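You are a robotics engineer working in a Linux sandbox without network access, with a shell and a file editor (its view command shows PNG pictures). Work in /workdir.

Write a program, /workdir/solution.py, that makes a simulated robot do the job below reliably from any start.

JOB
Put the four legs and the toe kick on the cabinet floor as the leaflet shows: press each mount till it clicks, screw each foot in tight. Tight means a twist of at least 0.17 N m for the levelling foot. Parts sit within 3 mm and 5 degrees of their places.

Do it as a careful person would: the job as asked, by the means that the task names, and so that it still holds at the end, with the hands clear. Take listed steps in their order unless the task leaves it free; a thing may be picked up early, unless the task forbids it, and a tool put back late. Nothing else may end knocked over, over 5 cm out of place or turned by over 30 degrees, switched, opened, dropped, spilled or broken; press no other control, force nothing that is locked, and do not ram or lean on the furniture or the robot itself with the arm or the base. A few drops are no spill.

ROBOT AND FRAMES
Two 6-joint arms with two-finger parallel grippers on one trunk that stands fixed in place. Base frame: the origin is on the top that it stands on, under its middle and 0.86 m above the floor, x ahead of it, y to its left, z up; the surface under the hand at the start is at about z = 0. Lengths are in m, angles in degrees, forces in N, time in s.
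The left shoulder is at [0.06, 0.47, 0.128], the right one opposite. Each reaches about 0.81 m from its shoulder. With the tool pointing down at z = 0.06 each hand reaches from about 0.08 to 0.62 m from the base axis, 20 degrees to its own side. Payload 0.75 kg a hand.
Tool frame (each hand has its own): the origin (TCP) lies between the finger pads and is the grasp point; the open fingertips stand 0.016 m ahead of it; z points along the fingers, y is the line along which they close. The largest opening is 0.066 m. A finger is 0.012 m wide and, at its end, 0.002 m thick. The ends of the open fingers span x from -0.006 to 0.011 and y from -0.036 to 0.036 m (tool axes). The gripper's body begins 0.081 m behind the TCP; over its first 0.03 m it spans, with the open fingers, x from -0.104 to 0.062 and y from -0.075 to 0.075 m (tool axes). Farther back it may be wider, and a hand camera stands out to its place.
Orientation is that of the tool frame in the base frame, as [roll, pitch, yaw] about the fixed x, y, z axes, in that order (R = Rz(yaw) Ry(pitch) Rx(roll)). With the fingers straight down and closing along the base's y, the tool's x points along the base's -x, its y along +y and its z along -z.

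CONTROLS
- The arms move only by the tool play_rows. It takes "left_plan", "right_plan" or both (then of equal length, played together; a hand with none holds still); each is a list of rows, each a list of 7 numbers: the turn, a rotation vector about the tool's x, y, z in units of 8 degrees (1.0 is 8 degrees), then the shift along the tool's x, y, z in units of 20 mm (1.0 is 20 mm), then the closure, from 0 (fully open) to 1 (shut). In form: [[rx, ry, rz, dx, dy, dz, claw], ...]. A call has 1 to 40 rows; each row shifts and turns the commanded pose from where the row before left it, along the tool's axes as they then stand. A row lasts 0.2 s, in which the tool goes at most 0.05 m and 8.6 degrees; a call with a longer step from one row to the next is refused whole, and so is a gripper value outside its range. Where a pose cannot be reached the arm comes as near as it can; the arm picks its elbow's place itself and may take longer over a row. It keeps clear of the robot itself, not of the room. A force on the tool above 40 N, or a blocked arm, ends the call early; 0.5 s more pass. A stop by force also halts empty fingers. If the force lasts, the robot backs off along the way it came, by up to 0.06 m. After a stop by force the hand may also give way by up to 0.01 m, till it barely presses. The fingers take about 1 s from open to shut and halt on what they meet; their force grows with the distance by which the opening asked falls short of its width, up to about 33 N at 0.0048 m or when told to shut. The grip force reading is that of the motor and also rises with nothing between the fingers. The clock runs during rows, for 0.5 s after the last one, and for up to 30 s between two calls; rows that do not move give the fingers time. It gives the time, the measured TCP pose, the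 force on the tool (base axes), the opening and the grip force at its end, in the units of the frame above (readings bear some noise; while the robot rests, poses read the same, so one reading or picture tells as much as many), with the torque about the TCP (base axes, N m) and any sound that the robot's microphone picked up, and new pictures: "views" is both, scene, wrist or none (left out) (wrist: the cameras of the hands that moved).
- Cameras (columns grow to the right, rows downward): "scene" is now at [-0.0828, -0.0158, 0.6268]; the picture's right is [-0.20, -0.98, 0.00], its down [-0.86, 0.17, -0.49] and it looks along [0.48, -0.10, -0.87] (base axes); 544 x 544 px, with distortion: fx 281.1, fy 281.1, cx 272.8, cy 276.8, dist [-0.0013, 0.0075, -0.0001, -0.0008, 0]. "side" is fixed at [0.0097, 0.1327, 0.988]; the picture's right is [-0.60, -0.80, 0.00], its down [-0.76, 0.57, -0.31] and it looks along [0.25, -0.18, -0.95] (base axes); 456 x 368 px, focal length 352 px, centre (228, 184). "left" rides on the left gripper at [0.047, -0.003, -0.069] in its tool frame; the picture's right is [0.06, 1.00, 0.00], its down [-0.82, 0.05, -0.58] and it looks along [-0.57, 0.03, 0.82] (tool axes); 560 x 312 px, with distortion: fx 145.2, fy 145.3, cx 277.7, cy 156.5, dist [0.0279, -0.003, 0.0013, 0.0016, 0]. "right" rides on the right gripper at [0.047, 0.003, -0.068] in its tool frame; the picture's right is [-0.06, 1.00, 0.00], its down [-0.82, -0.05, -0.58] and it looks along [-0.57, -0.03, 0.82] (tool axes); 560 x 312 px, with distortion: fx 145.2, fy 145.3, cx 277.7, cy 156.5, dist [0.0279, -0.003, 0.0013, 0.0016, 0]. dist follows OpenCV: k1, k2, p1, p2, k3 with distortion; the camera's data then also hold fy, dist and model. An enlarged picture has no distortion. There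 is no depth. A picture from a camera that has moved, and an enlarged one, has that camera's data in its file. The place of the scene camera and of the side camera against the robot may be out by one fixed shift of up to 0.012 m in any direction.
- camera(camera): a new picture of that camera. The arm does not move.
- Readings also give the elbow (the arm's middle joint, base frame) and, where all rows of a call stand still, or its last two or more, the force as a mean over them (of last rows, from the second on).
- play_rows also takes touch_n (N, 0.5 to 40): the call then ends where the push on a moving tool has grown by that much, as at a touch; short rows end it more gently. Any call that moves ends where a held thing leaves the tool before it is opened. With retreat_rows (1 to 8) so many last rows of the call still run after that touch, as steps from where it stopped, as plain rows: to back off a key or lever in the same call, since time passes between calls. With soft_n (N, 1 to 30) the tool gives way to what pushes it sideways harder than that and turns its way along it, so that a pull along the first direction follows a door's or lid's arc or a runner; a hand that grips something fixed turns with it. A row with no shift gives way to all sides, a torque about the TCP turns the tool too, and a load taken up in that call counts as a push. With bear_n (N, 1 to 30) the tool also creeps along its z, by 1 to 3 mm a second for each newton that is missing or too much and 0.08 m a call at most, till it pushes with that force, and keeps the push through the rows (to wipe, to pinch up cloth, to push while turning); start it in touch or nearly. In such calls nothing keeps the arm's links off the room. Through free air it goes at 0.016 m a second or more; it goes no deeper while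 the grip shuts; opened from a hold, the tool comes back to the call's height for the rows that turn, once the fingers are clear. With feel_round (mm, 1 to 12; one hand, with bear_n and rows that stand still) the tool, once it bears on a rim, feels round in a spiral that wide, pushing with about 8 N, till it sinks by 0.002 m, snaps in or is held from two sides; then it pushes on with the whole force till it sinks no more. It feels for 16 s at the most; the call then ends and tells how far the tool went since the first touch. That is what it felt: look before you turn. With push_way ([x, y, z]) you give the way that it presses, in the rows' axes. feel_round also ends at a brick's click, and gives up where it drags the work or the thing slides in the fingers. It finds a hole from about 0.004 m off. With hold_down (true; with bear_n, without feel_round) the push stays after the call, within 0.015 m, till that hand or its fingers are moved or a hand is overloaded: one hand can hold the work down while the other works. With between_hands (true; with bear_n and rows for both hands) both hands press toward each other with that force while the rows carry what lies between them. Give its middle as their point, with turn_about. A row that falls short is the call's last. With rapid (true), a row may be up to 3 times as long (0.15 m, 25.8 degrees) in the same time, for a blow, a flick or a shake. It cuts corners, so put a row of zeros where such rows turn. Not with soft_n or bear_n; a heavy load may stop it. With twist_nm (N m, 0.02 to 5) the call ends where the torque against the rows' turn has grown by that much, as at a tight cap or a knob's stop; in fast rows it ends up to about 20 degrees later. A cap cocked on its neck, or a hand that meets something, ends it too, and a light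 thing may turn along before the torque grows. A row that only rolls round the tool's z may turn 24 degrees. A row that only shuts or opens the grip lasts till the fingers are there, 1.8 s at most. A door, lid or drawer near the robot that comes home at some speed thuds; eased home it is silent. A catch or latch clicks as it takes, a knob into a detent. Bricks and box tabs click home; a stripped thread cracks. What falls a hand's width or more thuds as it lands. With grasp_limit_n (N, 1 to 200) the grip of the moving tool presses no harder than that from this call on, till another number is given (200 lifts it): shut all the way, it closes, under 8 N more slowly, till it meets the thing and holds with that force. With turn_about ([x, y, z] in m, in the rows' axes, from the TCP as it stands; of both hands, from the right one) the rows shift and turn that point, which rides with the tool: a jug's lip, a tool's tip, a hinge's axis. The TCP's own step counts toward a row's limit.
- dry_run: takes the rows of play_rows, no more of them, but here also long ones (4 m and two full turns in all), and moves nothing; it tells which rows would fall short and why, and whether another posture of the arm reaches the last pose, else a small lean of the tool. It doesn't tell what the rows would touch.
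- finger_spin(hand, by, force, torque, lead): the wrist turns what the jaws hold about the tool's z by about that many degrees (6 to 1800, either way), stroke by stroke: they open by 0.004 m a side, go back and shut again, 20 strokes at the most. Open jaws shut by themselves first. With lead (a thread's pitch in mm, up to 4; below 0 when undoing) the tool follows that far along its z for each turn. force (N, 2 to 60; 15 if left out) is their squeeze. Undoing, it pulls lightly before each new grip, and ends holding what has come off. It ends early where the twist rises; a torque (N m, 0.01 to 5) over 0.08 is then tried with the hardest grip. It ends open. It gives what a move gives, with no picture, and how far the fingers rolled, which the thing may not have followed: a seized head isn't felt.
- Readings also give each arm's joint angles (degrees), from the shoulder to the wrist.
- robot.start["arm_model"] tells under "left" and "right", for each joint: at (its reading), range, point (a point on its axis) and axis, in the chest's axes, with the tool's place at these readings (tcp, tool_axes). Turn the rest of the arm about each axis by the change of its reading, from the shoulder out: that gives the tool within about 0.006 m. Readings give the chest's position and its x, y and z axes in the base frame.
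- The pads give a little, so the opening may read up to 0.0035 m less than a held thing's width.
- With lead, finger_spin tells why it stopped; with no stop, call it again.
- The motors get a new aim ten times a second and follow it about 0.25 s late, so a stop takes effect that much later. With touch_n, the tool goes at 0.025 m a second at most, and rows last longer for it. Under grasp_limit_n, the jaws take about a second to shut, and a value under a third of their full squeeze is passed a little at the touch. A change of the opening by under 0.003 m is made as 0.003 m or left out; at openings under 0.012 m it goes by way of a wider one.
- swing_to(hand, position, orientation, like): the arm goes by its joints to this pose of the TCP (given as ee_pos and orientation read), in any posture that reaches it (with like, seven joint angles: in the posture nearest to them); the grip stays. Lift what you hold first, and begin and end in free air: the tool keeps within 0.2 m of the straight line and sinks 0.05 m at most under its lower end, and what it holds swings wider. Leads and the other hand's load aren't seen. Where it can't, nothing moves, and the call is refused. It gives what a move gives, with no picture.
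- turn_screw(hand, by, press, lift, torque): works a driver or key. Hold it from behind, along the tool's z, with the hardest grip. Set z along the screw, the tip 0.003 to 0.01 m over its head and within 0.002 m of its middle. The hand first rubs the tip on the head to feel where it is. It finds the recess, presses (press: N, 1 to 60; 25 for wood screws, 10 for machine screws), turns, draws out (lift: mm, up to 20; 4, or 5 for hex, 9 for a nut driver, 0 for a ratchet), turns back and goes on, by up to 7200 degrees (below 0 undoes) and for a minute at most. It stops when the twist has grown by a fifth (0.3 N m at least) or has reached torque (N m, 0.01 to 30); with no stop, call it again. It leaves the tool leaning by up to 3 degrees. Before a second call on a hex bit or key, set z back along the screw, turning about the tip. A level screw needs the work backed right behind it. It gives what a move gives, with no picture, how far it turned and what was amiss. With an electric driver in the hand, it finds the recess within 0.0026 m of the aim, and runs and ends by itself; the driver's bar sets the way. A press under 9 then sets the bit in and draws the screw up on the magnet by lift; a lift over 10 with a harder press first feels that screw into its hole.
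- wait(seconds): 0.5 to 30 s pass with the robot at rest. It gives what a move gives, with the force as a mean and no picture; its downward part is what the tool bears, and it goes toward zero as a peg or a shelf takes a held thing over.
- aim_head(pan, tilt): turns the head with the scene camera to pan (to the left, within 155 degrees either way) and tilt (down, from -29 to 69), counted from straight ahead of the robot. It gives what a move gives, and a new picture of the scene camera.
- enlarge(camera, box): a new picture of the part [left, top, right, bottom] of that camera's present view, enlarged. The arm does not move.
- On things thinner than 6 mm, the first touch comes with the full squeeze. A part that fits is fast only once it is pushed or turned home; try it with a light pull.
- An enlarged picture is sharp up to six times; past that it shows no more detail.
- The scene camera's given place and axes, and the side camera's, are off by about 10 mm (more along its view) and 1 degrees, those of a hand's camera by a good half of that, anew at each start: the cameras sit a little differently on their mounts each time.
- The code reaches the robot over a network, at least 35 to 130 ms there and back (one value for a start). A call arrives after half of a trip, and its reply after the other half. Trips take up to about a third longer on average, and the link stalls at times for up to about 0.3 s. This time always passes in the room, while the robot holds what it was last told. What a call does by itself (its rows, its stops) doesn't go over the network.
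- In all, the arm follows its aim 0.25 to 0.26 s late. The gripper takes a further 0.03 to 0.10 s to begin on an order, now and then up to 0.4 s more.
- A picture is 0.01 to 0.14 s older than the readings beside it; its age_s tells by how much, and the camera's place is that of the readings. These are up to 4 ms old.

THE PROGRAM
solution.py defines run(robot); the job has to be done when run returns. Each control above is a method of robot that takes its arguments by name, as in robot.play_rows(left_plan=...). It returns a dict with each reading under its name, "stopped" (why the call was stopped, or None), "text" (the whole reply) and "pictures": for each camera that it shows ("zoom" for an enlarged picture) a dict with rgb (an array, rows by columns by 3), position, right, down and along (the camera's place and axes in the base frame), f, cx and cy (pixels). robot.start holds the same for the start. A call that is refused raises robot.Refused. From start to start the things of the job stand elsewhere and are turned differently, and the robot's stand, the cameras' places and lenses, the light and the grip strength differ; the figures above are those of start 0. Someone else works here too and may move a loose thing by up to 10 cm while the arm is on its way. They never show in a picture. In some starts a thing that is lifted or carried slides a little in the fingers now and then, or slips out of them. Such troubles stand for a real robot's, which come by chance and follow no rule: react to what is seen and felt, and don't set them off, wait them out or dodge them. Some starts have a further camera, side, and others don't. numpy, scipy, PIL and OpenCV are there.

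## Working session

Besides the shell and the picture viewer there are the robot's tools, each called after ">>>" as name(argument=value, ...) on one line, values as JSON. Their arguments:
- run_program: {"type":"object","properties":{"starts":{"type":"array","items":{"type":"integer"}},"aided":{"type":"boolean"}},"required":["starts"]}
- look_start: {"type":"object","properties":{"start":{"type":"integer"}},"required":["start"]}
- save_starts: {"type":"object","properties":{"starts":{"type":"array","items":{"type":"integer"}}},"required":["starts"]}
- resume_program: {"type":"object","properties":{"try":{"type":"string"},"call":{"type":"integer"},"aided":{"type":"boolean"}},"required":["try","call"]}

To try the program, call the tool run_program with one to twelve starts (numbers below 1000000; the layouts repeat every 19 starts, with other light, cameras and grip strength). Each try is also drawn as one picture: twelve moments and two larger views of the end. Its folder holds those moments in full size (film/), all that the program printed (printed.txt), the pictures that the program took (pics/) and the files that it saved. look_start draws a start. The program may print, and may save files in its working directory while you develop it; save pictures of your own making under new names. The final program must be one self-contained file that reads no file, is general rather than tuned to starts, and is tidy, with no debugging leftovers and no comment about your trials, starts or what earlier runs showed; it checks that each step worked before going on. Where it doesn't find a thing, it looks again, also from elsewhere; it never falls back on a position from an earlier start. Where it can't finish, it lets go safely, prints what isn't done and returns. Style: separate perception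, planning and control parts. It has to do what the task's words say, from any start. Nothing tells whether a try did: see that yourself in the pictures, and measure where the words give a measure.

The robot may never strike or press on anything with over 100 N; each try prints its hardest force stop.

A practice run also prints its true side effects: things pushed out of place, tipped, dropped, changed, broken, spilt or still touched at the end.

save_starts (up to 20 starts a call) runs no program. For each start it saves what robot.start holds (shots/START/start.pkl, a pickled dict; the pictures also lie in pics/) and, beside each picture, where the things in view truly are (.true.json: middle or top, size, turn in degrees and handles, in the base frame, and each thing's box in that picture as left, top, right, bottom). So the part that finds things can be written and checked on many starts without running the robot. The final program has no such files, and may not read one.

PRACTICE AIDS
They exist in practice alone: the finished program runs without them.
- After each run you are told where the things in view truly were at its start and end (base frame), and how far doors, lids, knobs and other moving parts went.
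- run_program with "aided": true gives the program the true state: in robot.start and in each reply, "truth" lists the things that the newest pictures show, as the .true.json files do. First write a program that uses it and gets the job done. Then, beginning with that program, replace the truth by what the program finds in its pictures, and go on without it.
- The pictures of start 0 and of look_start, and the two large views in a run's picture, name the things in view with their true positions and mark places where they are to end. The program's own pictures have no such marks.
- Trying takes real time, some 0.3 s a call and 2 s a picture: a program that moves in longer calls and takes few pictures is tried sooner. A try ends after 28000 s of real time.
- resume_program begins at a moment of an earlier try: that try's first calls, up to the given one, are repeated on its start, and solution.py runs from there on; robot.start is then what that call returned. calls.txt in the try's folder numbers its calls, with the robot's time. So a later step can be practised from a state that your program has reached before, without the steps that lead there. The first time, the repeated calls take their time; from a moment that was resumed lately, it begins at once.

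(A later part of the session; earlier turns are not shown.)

```bash
cd /workdir && cat src/50_finding.py
```

```text
# ----------------------------------------------------------------------------
# Perception: finding things in a view of the whole table
# ----------------------------------------------------------------------------

# Middle and spread of log brightness, log red/green and log blue/green, measured against white.
PALETTE = {WHITE: ((-0.08, 0.0, 0.0), (0.17, 0.04, 0.045)),
           BLUE: ((-0.9, -0.47, 0.58), (0.4, 0.15, 0.15)),
           MAT: ((-1.15, -0.11, -0.04), (0.22, 0.05, 0.04)),
           WOOD: ((-0.6, 0.15, -0.32), (0.4, 0.07, 0.1)),
           DARK: ((-2.05, -0.05, 0.05), (0.33, 0.12, 0.12)),
           GREY: ((-0.9, -0.08, 0.075), (0.33, 0.05, 0.04)),
           PALE: ((-0.52, -0.03, 0.02), (0.2, 0.045, 0.05)),
           BLACK: ((-3.0, 0.0, 0.0), (0.5, 0.2, 0.2))}
WORK_AREA = np.array([[0.04, -0.5], [0.68, 0.5]])
DIRECTIONS = 8


def attitudes(shape, step):
    """Ways in which a shape may be turned, about step degrees apart; the first is upright."""
    if shape is KICK:
        return [rot_z(a) @ rot([tilt, 0, 0]) for tilt in rad([0, 45, -90]) for a in rad(np.arange(0, 360, step / 4))]
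    return [rot_z(a) @ rot_y(tilt) for tilt in rad(np.arange(0, 181, step))
            for a in np.linspace(0, 2 * np.pi, max(1, round(360 / step * np.sin(tilt))), endpoint=False)]


class Overview:
    """A picture of the table, halved in size and sorted into colours and edge directions."""

    def __init__(self, picture):
        self.picture = picture
        small = picture.smooth[::2, ::2]
        self.size = np.array(small.shape[1::-1])
        near = picture.project(lattice(np.arange(0.1, 0.5, 0.005), np.arange(-0.3, 0.3, 0.005), [PANEL_Z]))
        samples = picture.colours(near[picture.holds(near)][None])[0]
        white = np.median(samples[samples.min(1) >= np.percentile(samples.min(1), 85)], 0)
        logs = np.log((small + 4) / (white + 4))
        traits = np.dstack([logs.mean(2), logs[..., 0] - logs[..., 1], logs[..., 2] - logs[..., 1]])
        odds = np.array([np.exp(-0.5 * (((traits - np.float32(middle)) / np.float32(spread)) ** 2).sum(2))
                         for middle, spread in PALETTE.values()])
        self.colours = odds / (odds.sum(0) + 0.003)
        self.colours[GREY] += self.colours[PALE]
        self.colours[PALE] = self.colours[GREY] + self.colours[WHITE]
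        self.colours[DARK] += self.colours[BLACK]
        slopes = [cv2.Sobel(np.sqrt(small / white), cv2.CV_32F, *order) / 8 for order in ((1, 0), (0, 1))]
        strongest = (slopes[0] ** 2 + slopes[1] ** 2).argmax(2)[..., None]
        across, down = (np.take_along_axis(slope, strongest, 2)[..., 0] for slope in slopes)
        strength, angle = np.minimum(np.hypot(across, down) / 0.035, 1), np.arctan2(down, across)
        edges = [cv2.blur(cv2.dilate(strength * np.cos(angle - k * np.pi / DIRECTIONS) ** 8, np.ones((3, 3))), (3, 3))
                 for k in range(DIRECTIONS)]
        self.maps = np.array([cv2.dilate(layer, np.ones((2, 2))) for layer in self.colours] + edges, np.float32)

    def pixels(self, points):
        return self.picture.project(points) / 2

    def look_up(self, layers, pixels):
        at = np.clip(np.rint(pixels).astype(int), 0, self.size - 1)
        return self.maps[layers, at[..., 1], at[..., 0]]

    def flat_thing(self, shape, z, yaws):
        """The level pose at which the shape's plan best matches the colours."""
        cell = 0.005
        xs, ys = (np.arange(low - 0.1, high + 0.1, cell) for low, high in WORK_AREA.T)
        pixels = self.pixels(lattice(xs, ys, [z])).reshape(len(xs), len(ys), 2)
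        span = np.arange(-70, 71) * cell
        offsets = lattice(span, span, [0]).reshape(len(span), len(span), 3)
        best = (-np.inf, None)
        for yaw in yaws:
            local = offsets @ rot_z(yaw)
            score = sum(cv2.filter2D(self.look_up(colour, pixels), -1, weight, borderType=cv2.BORDER_CONSTANT)
                        for colour, weight in shape.plan(local[..., 0], local[..., 1]).items())
            i, j = np.unravel_index(score.argmax(), score.shape)
            if score[i, j] > best[0]:
                best = score[i, j], frame(rot_z(yaw), [xs[i], ys[j], z])
        return best[1]

    def places(self, shape, odds):
        """The pixels at which the shape's colours and edges show, the best first."""
        pixels = lattice(np.arange(0, self.size[0], 2), np.arange(0, self.size[1], 2), [0])[:, :2].astype(int)
        places = self.picture.on_level(2 * pixels, MAT_Z + 0.9 * shape.half)
        likely = cv2.blur(sum(self.colours[colour] for colour in shape.skin), (17, 17))[pixels[:, 1], pixels[:, 0]]
        keep = (odds(self.picture.on_level(2 * pixels, MAT_Z + 0.01)) > 0) & (likely > (0.15 if shape is KICK else 0.35))
        pixels, places, scores = pixels[keep], places[keep], np.zeros(keep.sum())
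        cells, turns = (places[:, :2] // 0.15) @ [1, 100], attitudes(shape, 22.5)
        for cell in np.unique(cells):
            here = cells == cell
            scores[here] = np.max([self.match(shape, frame(turn, places[here].mean(0)), pixels[here])
                                   for turn in turns], 0)
        found = []
        while len(found) < 40 and scores.max(initial=0) > 0.1:
            found.append(pixels[scores.argmax()])
            scores[norm(places - places[scores.argmax()], axis=1) < (0.035 if shape is KICK else 0.022)] = 0
        return found

    def guesses(self, shape, pixel):
        """A few different poses, level with the mat, at which the shape matches round the pixel."""
        pixels = pixel + lattice(np.arange(-7, 8), np.arange(-7, 8), [0])[:, :2].astype(int)
        turns = np.array(attitudes(shape, 15))
        levels = MAT_Z - (shape.points @ turns[:, 2].T).min(0)
        scores = np.array([self.match(shape, frame(turn, self.picture.on_level(2 * pixel, level)), pixels)
                           for turn, level in zip(turns, levels)])
        merit, axes = scores.max(1), turns[:, :, 0 if shape is KICK else 2]
        picks = {0}
        for _ in range(4):
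            k = merit.argmax()
            picks.add(k)
            merit *= 1 - 0.04 * (axes @ axes[k] > 0.85)
            merit[k] = 0
        return [frame(turns[k], self.picture.on_level(2 * pixels[scores[k].argmax()], levels[k]))
                for k in picks if scores[k].max() > 0.7 * scores.max()]

    def match(self, shape, pose, pixels):
        """How well the shape, looking as it does at this pose, matches at each of the pixels."""
        pose, edges, (spots, colours) = shape.sketch(pose, self.picture.eye)
        middle, stride = self.pixels(pose[:3, 3]), np.array([1, self.size[0]])

        def mean(layers, points, where):
            offsets = layers * self.size.prod() + np.rint(self.pixels(apply(pose, points)) - middle).astype(int) @ stride
            return self.maps.take((where @ stride)[:, None] + offsets, mode='clip').mean(1)

        score = np.min([mean(colour, spots[colours == colour], pixels)
                        for colour in shape.skin if (colours == colour).sum() > 3], 0)
        fair = score > 0.35
        if fair.any():
            points, tangents = (values[::2] for values in edges[:2])
            along = self.pixels(apply(pose, points + 1e-4 * tangents)) - self.pixels(apply(pose, points))
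            directions = np.rint(np.arctan2(along[:, 0], -along[:, 1]) * DIRECTIONS / np.pi).astype(int) % DIRECTIONS
            score[fair] *= mean(len(PALETTE) + directions, points, pixels[fair]) * (len(points) / 80) ** 0.15
        return score * fair

    def colour_share(self, body, occluders):
        """The share of the body's skin that shows the right colour, and the share that is in sight."""
        spots, colours = body.shape.spots(apply(inverse(body.pose), self.picture.eye))
        spots = apply(body.pose, spots)
        seen = ~hidden(spots, self.picture.eye, occluders)
        right = self.look_up(colours, self.pixels(spots))
        shares = [right[seen & (colours == colour)] for colour in body.shape.skin]
        return min([share.mean() for share in shares if len(share) > 3], default=0), seen.mean()

    def lacks(self, body, things):
        """Whether a body that should be in sight does not show."""
        others = [thing for thing in things if not thing.same(body)]
        fit = locate(body.shape, [guess(body.pose, 0.0025, 1.5)], [self.picture], others, 10, (0.003, 0.002, 0.0015))
        colour, in_sight = self.colour_share(Body(body.shape, fit.pose), others)
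        return in_sight > 0.35 and fit.share * colour < 0.25

    def stands_out(self, body):
        """Near 1 if the body's main colour ends at its outline, less if it goes on all round."""
        pixels = self.pixels(body.points)
        ways = circle(1, 0, 24)[0][:, :2]
        halo = pixels[(pixels @ ways.T).argmax(0)] + 4 * ways
        return min(1, 1.4 - self.look_up(next(iter(body.shape.skin)), halo).mean())


def resting(shape, pose, eye, grounds):
    """The pose, moved along the line of sight to the nearest place where the shape rests on a ground."""
    ray, points = pose[:3, 3] - eye, apply(pose, shape.points)

    def depth(ground, ways):
        return ground.shape.pieces[0].distance(apply(inverse(ground.pose), points + ways[..., None] * ray))

    landings = []
    for ground in grounds:
        ways = (ground.place[2] - points[:, 2]) / ray[2]
        landings += sorted(ways[depth(ground, ways) < 0.0005])[:1]
    return shifted(pose, ray * min(landings, key=lambda way: abs(way) + sum(
        depth(ground, np.array(way)).min() < -0.005 for ground in grounds)))


def plausibility(body):
    """Most things stand upright, and a tube that neither stands nor lies needs something to lean on."""
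    tilt = tilt_of(body.pose)
    if body.shape is TUBE:
        return 1.0 if tilt < 7 else 0.85 if abs(tilt - 90) < 8 else 0.7
    return 1.0 if tilt < (4 if body.shape is KICK else 13) else 0.85


def overlap(body, other):
    """Whether two bodies take up the same room."""
    return (norm(body.place - other.place) < 0.024 or (other.distance(body.points) < -0.001).mean() > 0.12
            or (body.distance(other.points) < -0.001).mean() > 0.12)


class Search:
    """Finds the loose things on and round the board in an overview.

    The clearest are taken first; what they explain or hide is left out of the further search."""

    def __init__(self, overview, table):
        self.overview, self.picture, self.table = overview, overview.picture, table
        self.known, self.found, self.rated = table.assembly[1:], [], []

    def odds(self, places):
        """How likely a part is to lie at each place: on or near the board, and not in the leaflet or on the robot."""
        local, x, y = apply(inverse(self.table.board.pose), places), places[..., 0], places[..., 1]
        beyond = (abs(local[..., :2]) - BOARD.HALF).max(-1)
        possible = ((beyond < 0.13) & (NEIGHBOURS.distance(local) > -0.01)
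                    & (np.hypot(x - 0.04, abs(y) - 0.47) > 0.125) & (np.hypot(x - 0.02, y) > 0.07))
        return possible * np.minimum(1, 1.2 - 4 * beyond)

    def missing(self, shape):
        counted = *self.known, *self.found, *self.table.held.values()
        return max(0, FITTINGS[shape].count - sum(body.shape is shape for body in counted))

    def judged(self, shape, pose, reaches=(0.003, 0.003, 0.002, 0.0015)):
        others = self.known + self.found
        pose = pose @ FLIP if shape is TUBE and tilt_of(pose) > 100 else pose
        pose, share, count = fit_pose(shape, guess(pose, [0.02, 0.02, 0.006], 17), [self.picture], reaches, others)
        body = Body(shape, resting(shape, pose, self.picture.eye, self.table.grounds))
        colour, in_sight = self.overview.colour_share(body, others)
        body.quality = (share * colour * (count / 120) ** 0.2 * min(2 * in_sight, 1) * self.overview.stands_out(body)
                        * plausibility(body) * self.odds(body.place) * 0.85 ** self.table.misses(body))
        return body

    def accept(self, bar):
        while True:
            self.rated = [body for body in self.rated if self.missing(body.shape) and body.quality > 0.2
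                          and not any(overlap(body, other) for other in self.known + self.found)]
            best = max(self.rated, key=lambda body: body.quality, default=None)
            if best is None or best.quality < bar:
                return
            self.found.append(best)
            self.rated = [self.judged(body.shape, body.pose, (0.003, 0.0015))
                          if best.hides(body.points, self.picture.eye).any() else body
                          for body in self.rated if not overlap(body, best)]

    def polish(self):
        """Fits the most promising of the doubtful finds again, from a few poses near by."""
        scatter = np.random.default_rng(len(self.rated)).normal(size=(4, 6)) * np.repeat([0.002, 0.1], 3)
        self.rated += [self.judged(body.shape, twisted(body.pose, draw), (0.005, 0.003, 0.002, 0.0015))
                       for body in sorted(self.rated, key=lambda body: -body.quality)[:10] for draw in scatter]

    def out_of_sight(self, body):
        points = body.points
        seen = ~hidden(points, self.picture.eye, self.known + self.found)
        return (seen & self.picture.holds(self.picture.project(points))).mean() < 0.6

    def run(self, expected):
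        """Returns the things found. Expected ones that are out of sight are taken to be still there."""
        self.rated = [self.judged(body.shape, body.pose) for body in expected]
        self.accept(0.38)
        self.found += [body for body in expected if self.missing(body.shape) and self.out_of_sight(body)
                       and not any(overlap(body, other) for other in self.found)]
        queues = {shape: self.overview.places(shape, self.odds) for shape in FITTINGS if self.missing(shape)}
        for batch, bar in ((1, 0.58), (5, 0.48), (14, 0.3)):
            taken = [self.overview.pixels(body.place) for body in self.known + self.found]
            for shape, queue in queues.items():
                queue = [pixel for pixel in queue if all(norm(pixel - other) > 8 for other in taken)]
                count = self.missing(shape) and self.missing(shape) + batch
                self.rated += [self.judged(shape, resting(shape, pose, self.picture.eye, self.table.grounds))
                               for pixel in queue[:count] for pose in self.overview.guesses(shape, pixel)]
                queues[shape] = queue[count:]
            self.accept(0.58)
            self.polish()
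            self.accept(bar)
        return self.found
```

```bash
cd /workdir && cat src/55_eyes.py
```

```text
# ----------------------------------------------------------------------------
# Perception: keeping track of the table
# ----------------------------------------------------------------------------

class Trouble(Exception):
    """A step did not work out."""


Seat = namedtuple('Seat', 'shape hole')


class Table:
    """What is known about the things on the table and in the hands.

    Placed parts are kept in the panel's frame. Doubted ones were missed by the head camera, unseen ones by a
    hand camera. Ghosts are loose things that turned out not to be there."""

    def __init__(self):
        self.panel = self.board = None
        self.loose = []
        self.held = {}
        self.placed = {}
        self.home = set()
        self.doubted = set()
        self.unseen = Counter()
        self.ghosts = []

    @property
    def grounds(self):
        return [self.panel, self.board, Body(ROOM, np.eye(4))]

    @property
    def assembly(self):
        return [self.panel] + [self.part(seat) for seat in self.placed]

    @property
    def everything(self):
        return self.assembly + self.loose + self.grounds[1:] + [Body(NEIGHBOURS, self.board.pose)]

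    def part(self, seat):
        return Body(seat.shape, self.panel.pose @ self.placed[seat])

    def seats(self, shape):
        return [Seat(shape, hole) for hole in range(FITTINGS[shape].count)]

    def supports(self, seat):
        """The seats of the parts that take a part."""
        if seat.shape is KICK:
            return [Seat(TUBE, 0), Seat(TUBE, 1)]
        return [] if seat.shape is MOUNT else [Seat(MOUNT if seat.shape is TUBE else TUBE, seat.hole)]

    def covered(self, seat):
        return any(seat in self.supports(other) for other in self.placed)

    def due(self):
        """The kind of part that is to be fitted next, or None."""
        return next((shape for shape in FITTINGS if not self.home.issuperset(self.seats(shape))), None)

    def mouths(self, seat):
        """The middles of the rims at which a part enters."""
        tops = [apply(self.part(below).pose, below.shape.half * UP) for below in self.supports(seat)]
        return np.array(tops or [apply(self.panel.pose, PANEL.HOLES[seat.hole])])

    def target(self, seat):
        """The pose of a part when it is home."""
        mouths = apply(inverse(self.panel.pose), self.mouths(seat))
        along = mouths[0] - mouths[-1]
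        return self.panel.pose @ frame(rot_z(np.arctan2(along[1], along[0])),
                                       [*mouths.mean(0)[:2], FITTINGS[seat.shape].seat])

    def standing_out(self, seat):
        """How far a placed part is above its home."""
        return self.placed[seat][2, 3] - FITTINGS[seat.shape].seat

    def lean(self, seat):
        """The angle by which a placed part leans."""
        return tilt_of(self.placed[seat])

    def seat_guesses(self, seat, scale):
        """Guesses at a placed part's pose. On a wide scale it may be at any height, and the toe kick may hang askew."""
        home, heights = self.target(seat), np.arange(0, FITTINGS[seat.shape].travel * (scale > 1), 0.007)
        shifts = [0.0015, 0.0015, 0.001 if seat in self.home else 0.003]
        turns = scale * np.array([1, 1, 0.3] if seat.shape is KICK else 1.5)
        guesses = [guess(raised(home, height), shifts, turns, frame(None, [*home[:2, 3], PANEL_Z + 0.012]))
                   for height in (self.standing_out(seat), *heights)]
        for one, other, sag in lattice(heights[::2], heights[::2], [rad(-5)]) if seat.shape is KICK else ():
            pose = home @ frame(rot([sag, (one - other) / 0.2, 0]), (one + other) / 2 * UP)
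            guesses.append(guess(pose, [0.002, 0.002, 0.004], [3, 2, 1], pose))
        return guesses

    def misses(self, body):
        """How often a hand has looked for such a part at this place in vain."""
        return sum(ghost.shape is body.shape and norm(ghost.place - body.place) < 0.03 for ghost in self.ghosts)

    def dismiss(self, body):
        self.loose.remove(body)
        self.ghosts.append(body)
        raise Trouble(f'the {body.shape.name} is not where it seemed to be')

    def review(self, seat, lacking):
        """Has a part that the head camera misses checked again, and forgets one that the hands have missed too."""
        if self.unseen[seat] >= (1 if lacking else 3):
            del self.placed[seat], self.unseen[seat]
            self.home.discard(seat)
        elif lacking and seat not in self.doubted:
            self.doubted.add(seat)
            self.home.discard(seat)

    def adopt(self, body):
        """Takes a loose part that stands in a free seat as placed; tells whether it does."""
        for seat in self.seats(body.shape):
            if seat not in self.placed and all(below in self.placed for below in self.supports(seat)):
                miss = difference(body.pose, self.target(seat))
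                if norm(miss[:2]) < 0.007 and miss[2] < FITTINGS[seat.shape].travel - 0.004 and tilt_of(body.pose) < 13:
                    self.placed[seat] = inverse(self.panel.pose) @ body.pose
                    self.loose.remove(body)
                    return True
        return False


def bore_up(pose, picture):
    """A tube's pose with z toward its bored end, told by how dark the middle of the nearer end is."""
    facing = pose if pose[:3, 2] @ (picture.eye - pose[:3, 3]) > 0 else pose @ FLIP
    inner, outer = (np.median(picture.colours(picture.project(apply(facing, circle(r, TUBE.half, 24)[0]))[None]))
                    for r in (0.005, 0.0125))
    return facing if inner < 0.75 * outer else facing @ FLIP


class Eyes:
    """Takes pictures and brings the table up to date from them."""

    FINE = (0.003, 0.0015, 0.0008, 0.0005)

    def __init__(self, robot, table):
        self.robot, self.table = robot, table
        self.head = self.head_error = None

    def enlarged(self, camera, box, pose):
        return Picture(self.robot.enlarge(camera=camera, box=[int(x) for x in box])['pictures']['zoom'], pose)

    def mosaic(self, camera, wide):
        """A sharp picture of as much of the work area as the camera sees."""
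        area = lattice(np.linspace(0.03, 0.66, 22), np.linspace(-0.5, 0.5, 35), [0, 0.1])
        pixels = wide.project(area[wide.local(area)[:, 2] > 0.5 * norm(area - wide.eye, axis=1)])
        side = wide.size[0] // 4
        low, high = np.maximum(pixels.min(0), 6), np.minimum(pixels.max(0), wide.size - 6)
        us, vs = (np.linspace(a, b - side, int(np.ceil((b - a) / (side - 3)))) for a, b in zip(low, high))
        tiles = [self.enlarged(camera, [u, v, u + side, v + side], wide.pose) for u in us for v in vs]
        return stitch(wide, tiles, 1430 * wide.eye[2])

    def survey(self):
        """Finds the panel, the board and the loose things with the head camera, and checks the placed ones."""
        table = self.table
        self.head = Picture(self.robot.aim_head(pan=0, tilt=58)['pictures']['scene'])
        picture = self.mosaic('scene', self.head)
        if self.head_error is not None:
            picture.pose = self.head.pose @ self.head_error
        overview = Overview(picture)
        seen = self.panel_in(overview)
        table.panel = Body(PANEL, levelled(seen, PANEL_Z))
        if self.head_error is None:
            picture.pose = table.panel.pose @ inverse(seen) @ self.head.pose
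            self.head_error = inverse(self.head.pose) @ picture.pose
        self.head.pose = picture.pose
        if table.board is None:
            rough = guess(overview.flat_thing(BOARD, MAT_Z, rad(np.arange(-30, 31, 2))), [0.02, 0.02, 3e-4], [0.06, 0.06, 3])
            table.board = Body(BOARD, fit_pose(BOARD, rough, [picture], (0.012, 0.006, 0.003, 0.002), [table.panel]).pose)
        for seat in [seat for seat in table.placed if not table.covered(seat)]:
            table.review(seat, overview.lacks(table.part(seat), table.assembly))
        table.loose = Search(overview, table).run(table.loose)

    def panel_in(self, overview):
        """The panel's pose in an overview: where it was last, or else wherever its colours show."""
        table, best = self.table, Fit(None, 0.35, 0)
        spread = (0.012, 1.5) if self.head_error is None else ([0.012, 0.012, 3e-4], [0.06, 0.06, 4])
        for anew in (False, True) if table.panel else (True,):
            pose = (overview.flat_thing(PANEL, PANEL_Z, rad(np.arange(0, 360, 3))) if anew
                    else levelled(table.panel.pose, PANEL_Z))
            if table.panel and norm(pose[:3, 3] - table.panel.place) > 0.2:
                break
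            parts = [Body(seat.shape, pose @ part) for seat, part in table.placed.items()]
            fit = locate(PANEL, [guess(pose, *spread)], [overview.picture], parts, 8,
                         (0.02, 0.012, 0.006, 0.003, 0.0015, 0.001))
            if fit.share > best.share + 0.1 * anew:
                best = fit
            if best.share > 0.7:
                break
        if best.pose is None:
            raise Trouble('the cabinet floor is not in sight')
        return best.pose

    def survey_from(self, arm):
        """Searches for the missing things with a hand camera."""
        wide = Picture(self.robot.camera(camera=arm.side)['pictures'][arm.side], arm.eye)
        search = Search(Overview(self.mosaic(arm.side, wide)), self.table)
        search.known += self.table.loose
        self.table.loose += search.run([])

    def whole(self, arm):
        return self.enlarged(arm.side, [0, 0, *arm.lens.size], arm.eye)

    def close_up(self, arm, place, radius):
        """A hand camera's picture of a ball of space."""
        lens = arm.lens
        local = apply(inverse(arm.eye), place)
        half = np.clip(lens.focal * radius * norm(local) / local[2] ** 2, 30, lens.size[1] / 2)
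        middle = np.clip(lens.centre + lens.focal * local[:2] / local[2], half, lens.size - half)
        return self.enlarged(arm.side, np.r_[middle - half, middle + half], arm.eye)

    def from_head(self, arm, body):
        """The head camera's picture of a body and the panel, placed so that the panel is where the table has it."""
        panel = self.table.panel
        pixels = self.head.project(np.r_[body.points, apply(panel.pose, [side[0][0] for side in PANEL.sides])])
        half = min(np.ptp(pixels, axis=0).max() / 2 + 5, self.head.size[0] / 2)
        middle = np.clip((pixels.min(0) + pixels.max(0)) / 2, half, self.head.size - half)
        picture = self.enlarged('scene', np.r_[middle - half, middle + half], self.head.pose)
        fit = locate(PANEL, [guess(panel.pose, [0.003, 0.003, 0.001], [0.1, 0.1, 0.6])], [picture], self.in_the_way(arm), 4)
        if fit.share > 0.4:
            picture.pose = panel.pose @ inverse(fit.pose) @ picture.pose
        return picture

    def views(self, arm, body, margin):
        """Pictures of a body. A hand sees the toe kick only edge-on, so there the head helps."""
        if any(thing.shape is KICK for thing in (body, *self.table.held.values())):
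            return [self.whole(arm), self.from_head(arm, body)]
        return [self.close_up(arm, body.place, body.shape.radius + margin)]

    def in_the_way(self, arm, but=None):
        """All that may hide something while this arm is at work."""
        bodies = self.table.assembly[1:] + self.table.loose + [Body(gripper(arm.gap), arm.pose)]
        if arm.side in self.table.held:
            bodies.append(self.table.held[arm.side].moved(arm.pose))
        return [body for body in bodies if but is None or not body.same(but)]

    def panel_pictures(self, arm):
        width, height = arm.lens.size
        return [self.whole(arm), self.enlarged(arm.side, [0.23 * width, 0, 0.77 * width, 0.535 * height], arm.eye)]

    def calibrate(self, arm, looks):
        """Fits an arm's model to pairs of joints and pictures of the panel; tells whether they agree."""
        model, panel = arm.model, self.table.panel.pose
        for spread, first in ((0.015, 0), (0.005, 2), (0.002, 3)):
            sightings = []
            for joints, pictures in looks:
                hand = model.pose(joints)
                for picture in pictures:
                    picture.pose = hand @ model.camera
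                fit = locate(PANEL, [guess(panel, spread, 170 * spread)], pictures,
                             [Body(gripper(arm.gap), hand)] + self.table.loose, 20,
                             (0.02, 0.012, 0.006, 0.003, 0.0015, 0.0007)[first:])
                if fit.share > 0.5:
                    sightings.append((joints, panel @ inverse(fit.pose) @ hand @ model.camera))
            misses = model.calibrate(sightings) if sightings else []
        return len(misses) > 4 and np.median(misses) < 0.0015

    def inspect(self, arm, body):
        """Measures a round part whose attitude is in doubt, and its place along the head's line of sight."""
        shape, pictures = body.shape, self.views(arm, body, 0.025)
        sight = unit(body.place - self.head.eye)
        poses = [shifted(body.pose, way * sight) for way in (0, -0.012, 0.012, -0.024, 0.024)]
        poses += [pose @ FLIP for pose in poses if shape is TUBE]
        poses += [frame(turn, body.place + way * sight) for turn in attitudes(shape, 45) for way in (0, 0.018)]
        fit = hunt(shape, poses, pictures, self.in_the_way(arm, body) + [self.table.board])
        if fit.share < 0.68 or fit.count < 30 or norm(np.cross(fit.pose[:3, 3] - body.place, sight)) > 0.02:
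            self.table.dismiss(body)
        body.pose = bore_up(fit.pose, pictures[0]) if shape is TUBE else fit.pose

    def look_at_loose(self, arm, body):
        """Measures a loose thing from close by, as standing upright if it can be."""
        pictures, others = self.views(arm, body, 0.02), self.in_the_way(arm, body) + [self.table.board]
        upright, leaning = guess(uprighted(body.pose), [0.005, 0.005, 0.0012], [0.6, 0.6, 1.5]), guess(body.pose, 0.006, 9)
        fits = []
        for prior in [leaning] if tilt_of(body.pose) > 7 else [upright] if body.shape is KICK else [upright, leaning]:
            fits.append(locate(body.shape, [prior], pictures, others, 25))
            if fits[-1].share > 0.72:
                break
        fit = max(fits, key=lambda fit: fit.share)
        if fit.share < (0.45 if body.shape is KICK else 0.62):
            self.table.dismiss(body)
        body.pose = fit.pose

    def look_in_hand(self, arm):
        """Measures how the hand holds its part; tells whether it was made out."""
        held = self.table.held[arm.side]
        body = held.moved(arm.pose)
        pictures, others = self.views(arm, body, 0.006), self.in_the_way(arm, body)
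        turns = np.array([1, 2, 0.7] if held.shape is KICK else [2, 4, 2])
        for scale, reaches, enough in ((1, self.FINE, 0.68), (3.5, (0.005, *self.FINE), 0.55)):
            prior = guess(body.pose, [0.003 * scale, 0.0015, 0.003 * scale], turns * [1, scale, 1], backed(arm.pose, -PAD))
            fit = locate(held.shape, [prior], pictures, others, 20, reaches)
            if fit.share > enough - 0.15 * (held.shape is KICK):
                held.pose = inverse(arm.pose) @ fit.pose
                return True
        return False

    def look_at_panel(self, arm, places=()):
        """Measures the panel as this hand sees it now, most exactly round the given places; tells whether it could."""
        pictures = [self.whole(arm)] + [self.close_up(arm, place, 0.035) for place in places]
        prior = guess(levelled(self.table.panel.pose, PANEL_Z), [0.005, 0.005, 0.002], [0.35, 0.35, 1.2])
        fit = locate(PANEL, [prior], pictures, self.in_the_way(arm), 12, (0.008, 0.004, 0.002, 0.001, 0.0006))
        if fit.share > 0.54:
            self.table.panel.pose = fit.pose
        return fit.share > 0.54

    def look_at_placed(self, arm, seat):
        """Measures a part in its seat; tells whether it was found there."""
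        table, body = self.table, self.table.part(seat)
        pictures, others = self.views(arm, body, 0.008), self.in_the_way(arm, body)
        for scale, enough in ((1, 0.66), (2.5, 0.52)):
            priors = table.seat_guesses(seat, scale)
            fit = locate(seat.shape, priors, pictures, others, max(3, 24 // len(priors)), self.FINE)
            if fit.share > enough - 0.07 * (seat.shape is KICK) and fit.count > 25:
                table.placed[seat] = inverse(table.panel.pose) @ fit.pose
                return True
        return False
```

```bash
cd /workdir && for r in 034_start25 039_start94 042_start48; do echo "=== $r"; n=$(grep -n "toe kick is not in the fingers" runs/$r/log.txt | head -1 | cut -d: -f1); sed -n "$((n-14)),$((n+14))p" runs/$r/log.txt | cut -c1-220; done
```

```text
=== 034_start25
 425  518.0     . l 4 [460.4  23.1 119.2] 19.7° q6 48 F [ 0.2 -0.7  2.5] tz 0.08 gap 33.8  
 427  518.0     LOC from_head panel share 1.00/184 at [266.6  12.7  31.8] tilt 0.0 d [ 0.1  0.1 -0.2] 0.0° cpu 0.0 TRUE [278.   8.  23.] tilt 0 yaw -91.0 err [-11.4   4.7  -0.2]
 427  518.0     LOC at_loose toe kick share 0.83/235 at [424.4   7.3  52.4] tilt 0.3 d [ 0.3  0.  -0.3] 0.3° cpu 0.2 TRUE [450.   2.  54.] tilt 0 yaw -92.0 err [-11.1   4.8  -1.6]
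 427  518.0   close_in left [461.3   9.9  88.9]/20°/87 
 427  518.0     approach [461.3   9.9  88.9]/20°/87 [0.0, 0.012, 0.033] 3 0.0025 
 428  519.4         . l 2 [461.5  17.8 112.1] 20.3° q6 48 F [ 1.3 -1.1  3.4] tz 0.07 gap 33.8  
 429  520.6         . l 3 [460.   14.6  94.8] 19.6° q6 49 F [-12.4  11.8  -2.1] tz 0.01 gap 33.8  
 430  521.5         . l 2 [461.8   8.1  90.3] 20.2° q6 49 F [-0.1 -0.5  2.2] tz -0.11 gap 33.8  
 430  521.5   grip 0 
 431  522.7       . l 1 [462.    7.6  90.1] 20.2° q6 48 F [11.  -9.7  7.3] tz -0.09 gap 11.5  
 431  522.7   work_loose left toe kick@[425.   5.  53.]/0° 
 432  523.9       . l 3 [461.8   9.1 100.9] 19.6° q6 47 F [-6.5  6.1 -3.4] tz -0.07 gap 11.5  
 432  523.9   withdraw left [0.0, 0.0, 0.045] 
 433  525.8       . l 5 [461.1   9.  147.4] 20.3° q6 45 F [-6.3  7.6 -0.5] tz -0.05 gap 0.0 stopped in row 5 (left hand): the held thing left the tool; the commanded pose is now the measured one 
 433  525.8   !! TROUBLE the toe kick is not in the fingers
 433  525.8 back_off 
 433  525.8   relax 
 434  526.8       . l 2 [461.7   7.9 145.1] 20.5° q6 45 F [ 5.5 -5.2  2.3] tz 0.01 gap 0.0  
 434  526.8   withdraw left [-0.0, 0.018, 0.047] 
 435  528.1       . l 4 [461.3  16.  156.7] 20.2° q6 45 F [ 8.3 -8.9  2. ] tz 0.01 gap 0.0  
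 435  528.1 take_stock toe kick 
 436  533.7     . l 25 [226.6 427.2 295.1] 2.6° q6 1 F [ 4.  -1.5  3.6] tz -0.05 gap 0.0  
 445  534.8     LOC panel_in panel share 1.00/184 at [266.5  12.7  32. ] tilt 0.0 d [ 0. -0.  0.] 0.0° cpu 0.0 TRUE [278.   8.  23.] tilt 0 yaw -91.0 err [-11.5   4.7   0. ]
 445  534.8     LOC lacks tube share 0.94/106 at [183.6 -84.9  78.5] tilt 0.5 d [ 0.  -0.1 -0.2] 0.1° cpu 0.0 TRUE [196. -90.  78.] tilt 0 yaw -52.0 err [-12.4   5.1   0.5]
 445  534.8      SEAT tube@[184. -85.  79.]/0° share 0.94 colour 0.62 sight 0.88 
 445  534.8     LOC lacks tube share 0.89/103 at [308.6 -88.3  78.5] tilt 0.3 d [-0.2 -0.1 -0.5] 0.1° cpu 0.0 TRUE [321. -93.  78.] tilt 0 yaw -2.0 err [-12.4   4.7   0.5]
 445  534.8      SEAT tube@[309. -88.  79.]/0° share 0.89 colour 0.73 sight 0.86 
 445  534.8     LOC lacks tube share 0.97/110 at [188.8 114.2  78.6] tilt 0.1 d [-0.  -0.2 -0.6] 0.3° cpu 0.0 TRUE [201. 109.  78.] tilt 0 yaw 107.0 err [-12.2   5.2   0.6]
 445  534.8      SEAT tube@[189. 114.  79.]/0° share 0.96 colour 0.64 sight 0.86 
=== 039_start94
 470  587.2     . l 4 [522.3 109.7 123. ] 19.6° q6 59 F [ 2.3 -0.4  4.2] tz 0.06 gap 34.5  
 472  587.2     LOC from_head panel share 0.98/175 at [317.8  75.3  31.9] tilt 0.0 d [ 0.1  0.  -0.1] 0.0° cpu 0.0 TRUE [327.  53.  23.] tilt 0 yaw -84.0 err [-9.2 22.3 -0.1]
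 472  587.2     LOC at_loose toe kick share 0.80/223 at [485.2  93.3  53.2] tilt 0.6 d [-0.3  0.   0.2] 0.6° cpu 0.3 TRUE [510.  73.  54.] tilt 0 yaw -89.0 err [-10.3  20.3  -0.6]
 472  587.2   close_in left [521.8  97.2  90. ]/19°/90 
 472  587.2     approach [521.8  97.2  90. ]/19°/90 [-0.0, 0.012, 0.033] 3 0.002293 
 473  589.0         . l 3 [520.4 105.6 109.9] 19.8° q6 59 F [ 2.4 -1.1  3. ] tz 0.06 gap 34.5  
 474  590.2         . l 3 [521.6 101.8 100.3] 19.9° q6 60 F [-2.2  2.2  2.4] tz 0.02 gap 34.5  
 475  591.4         . l 3 [521.1  97.6  89.2] 19.9° q6 60 F [-5.1  3.4  2.1] tz 0.1 gap 34.5  
 475  591.4   grip 0 
 476  592.6       . l 1 [522.1  96.3  87.3] 20.0° q6 60 F [ 7.1 -4.1  5.6] tz 0.02 gap 11.5  
 476  592.6   work_loose left toe kick@[486.  92.  50.]/0° 
 477  593.8       . l 3 [520.8  97.8 101.9] 19.7° q6 59 F [-14.1   9.7  -5.9] tz -0.08 gap 11.5  
 477  593.8   withdraw left [0.0, 0.0, 0.045] 
 478  595.9       . l 6 [522.   97.6 151.9] 19.8° q6 55 F [-2.   2.2 -0.4] tz 0.02 gap 0.0 stopped in row 6 (left hand): the held thing left the tool; the commanded pose is now the measured one 
 478  595.9   !! TROUBLE the toe kick is not in the fingers
 478  595.9 back_off 
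 478  595.9   relax 
 479  596.9       . l 2 [522.2  97.7 151.9] 19.7° q6 55 F [-2.   1.3  0.2] tz -0.03 gap 0.0  
 479  596.9   withdraw left [-0.001, 0.017, 0.047] 
 479  596.9 take_stock toe kick 
 480  602.3     . l 24 [232.3 451.9 277.4] 3.8° q6 1 F [ 3.8 -1.8  3.1] tz -0.01 gap 0.0  
 489  603.4     LOC panel_in panel share 0.99/178 at [317.7  75.3  32. ] tilt 0.0 d [0. 0. 0.] 0.0° cpu 0.0 TRUE [327.  53.  23.] tilt 0 yaw -84.0 err [-9.3 22.3  0. ]
 489  603.4     LOC lacks tube share 0.96/110 at [229.  166.9  76.9] tilt 0.4 d [ 1.1 -0.6  0.2] 0.6° cpu 0.0 TRUE [237. 143.  78.] tilt 0 yaw 41.0 err [-8.  23.9 -1.1]
 489  603.4      SEAT tube@[228. 168.  77.]/0° share 0.95 colour 0.73 sight 0.80 
 489  603.4     LOC lacks tube share 0.88/102 at [352.7 179.3  78.2] tilt 0.9 d [-0.   0.2 -0.5] 0.5° cpu 0.0 TRUE [362. 157.  78.] tilt 0 yaw 161.0 err [-9.3 22.3  0.2]
 489  603.4      SEAT tube@[353. 179.  79.]/0° share 0.87 colour 0.84 sight 0.86 
 489  603.4     LOC lacks tube share 0.93/106 at [248.1 -31.9  77.8] tilt 0.5 d [ 0.1  0.1 -0.4] 0.3° cpu 0.0 TRUE [259. -56.  78.] tilt 0 yaw 146.0 err [-10.9  24.1  -0.2]
 489  603.4      SEAT tube@[248. -32.  78.]/0° share 0.93 colour 0.74 sight 0.88 
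 489  603.4     LOC lacks tube share 0.87/101 at [371.9 -19.7  78.3] tilt 0.1 d [ 0.  -0.2 -0.3] 0.2° cpu 0.0 TRUE [383. -42.  78.] tilt 0 yaw -98.0 err [-11.1  22.3   0.3]
=== 042_start48
 458  617.0   close_in left [558.4  53.3  88.9]/30°/-89 
 458  617.0     approach [558.4  53.3  88.9]/30°/-89 [-0.0, 0.018, 0.03] 3 0.0025 
 459  619.1         . l 3 [559.6  65.1 113.8] 30.7° q6 -119 F [ 0.7 -1.1  2.9] tz 0.07 gap 33.9  
 460  620.3         . l 3 [558.5  61.3  94.9] 29.5° q6 -119 F [-7.6  5.   0.4] tz -0.05 gap 33.9  
 461  621.6         . l 3 [557.1  51.5  86. ] 29.8° q6 -120 F [-13.8   9.   -2.3] tz -0.07 gap 33.9  
 462  622.6         . l 2 [558.2  50.   86.1] 30.3° q6 -120 F [12.3 -9.7  0.9] tz 0.05 gap 33.9  
 463  623.6         . l 2 [556.7  53.2  81.8] 29.8° q6 -120 F [ 14.3 -10.    0. ] tz 0.01 gap 33.9  
 464  624.8         . l 2 [557.4  53.4  86.4] 30.0° q6 -120 F [ 2.4 -1.9 -3.4] tz -0.11 gap 33.9  
 464  624.8   grip 0 
 465  626.2       . l 1 [557.6  53.7  86.9] 30.0° q6 -120 F [ 1.2 -0.5 -0.8] tz -0.05 gap 11.4  
 465  626.2   work_loose left toe kick@[520.  48.  52.]/0° 
 466  627.4       . l 3 [557.6  55.1  98.1] 29.5° q6 -121 F [-4.   1.4 -5.7] tz -0.09 gap 11.4  
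 466  627.4   withdraw left [0.0, 0.0, 0.045] 
 467  629.5       . l 6 [557.6  55.1 148.7] 29.9° q6 -125 F [-8.1  4.7 -4.1] tz 0.04 gap 0.0 stopped in row 6 (left hand): the held thing left the tool; the commanded pose is now the measured one 
 467  629.5   !! TROUBLE the toe kick is not in the fingers
 467  629.5 back_off 
 467  629.5   relax 
 468  630.5       . l 2 [557.6  55.  148.8] 29.9° q6 -125 F [-7.6  4.8 -2.2] tz -0.01 gap 0.0  
 468  630.5   withdraw left [-0.0, 0.025, 0.043] 
 469  632.6       . l 7 [558.2  78.1 188.7] 29.9° q6 -126 F [-0.9  0.6 -4.3] tz -0.03 gap 0.0  
 469  632.6 take_stock toe kick 
 470  638.4     . l 26 [250.7 408.9 274.5] 1.6° q6 2 F [ 2.4 -1.4  4.1] tz 0.01 gap 0.0  
 479  639.5     LOC panel_in panel share 1.00/196 at [295.8  45.2  32. ] tilt 0.0 d [ 0. -0. -0.] 0.0° cpu 0.0 TRUE [272.  60.  23.] tilt 0 yaw 91.0 err [ 23.8 -14.8  -0. ]
 479  639.5     LOC lacks tube share 0.90/102 at [252.8 -55.5  76.9] tilt 0.6 d [-0.3 -0.7 -0.6] 0.4° cpu 0.0 TRUE [227. -41.  78.] tilt 0 yaw -119.0 err [ 25.8 -14.5  -1.1]
 479  639.5      SEAT tube@[253. -55.  78.]/0° share 0.90 colour 0.64 sight 0.74 
 479  639.5     LOC lacks tube share 0.79/92 at [377.4 -53.   76.8] tilt 0.8 d [ 0.4 -0.2  0. ] 0.8° cpu 0.1 TRUE [352. -39.  78.] tilt 1 yaw 109.0 err [ 25.4 -14.   -1.2]
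 479  639.5      SEAT tube@[377. -53.  77.]/0° share 0.76 colour 0.71 sight 0.76 
 479  639.5     LOC lacks tube share 0.82/95 at [373.9 147.6  77.5] tilt 1.7 d [-0.1  0.9 -0.3] 0.8° cpu 0.1 TRUE [351. 161.  78.] tilt 0 yaw 162.0 err [ 22.9 -13.4  -0.5]
 479  639.5      SEAT tube@[374. 147.  78.]/0° share 0.77 colour 0.79 sight 0.86 
```

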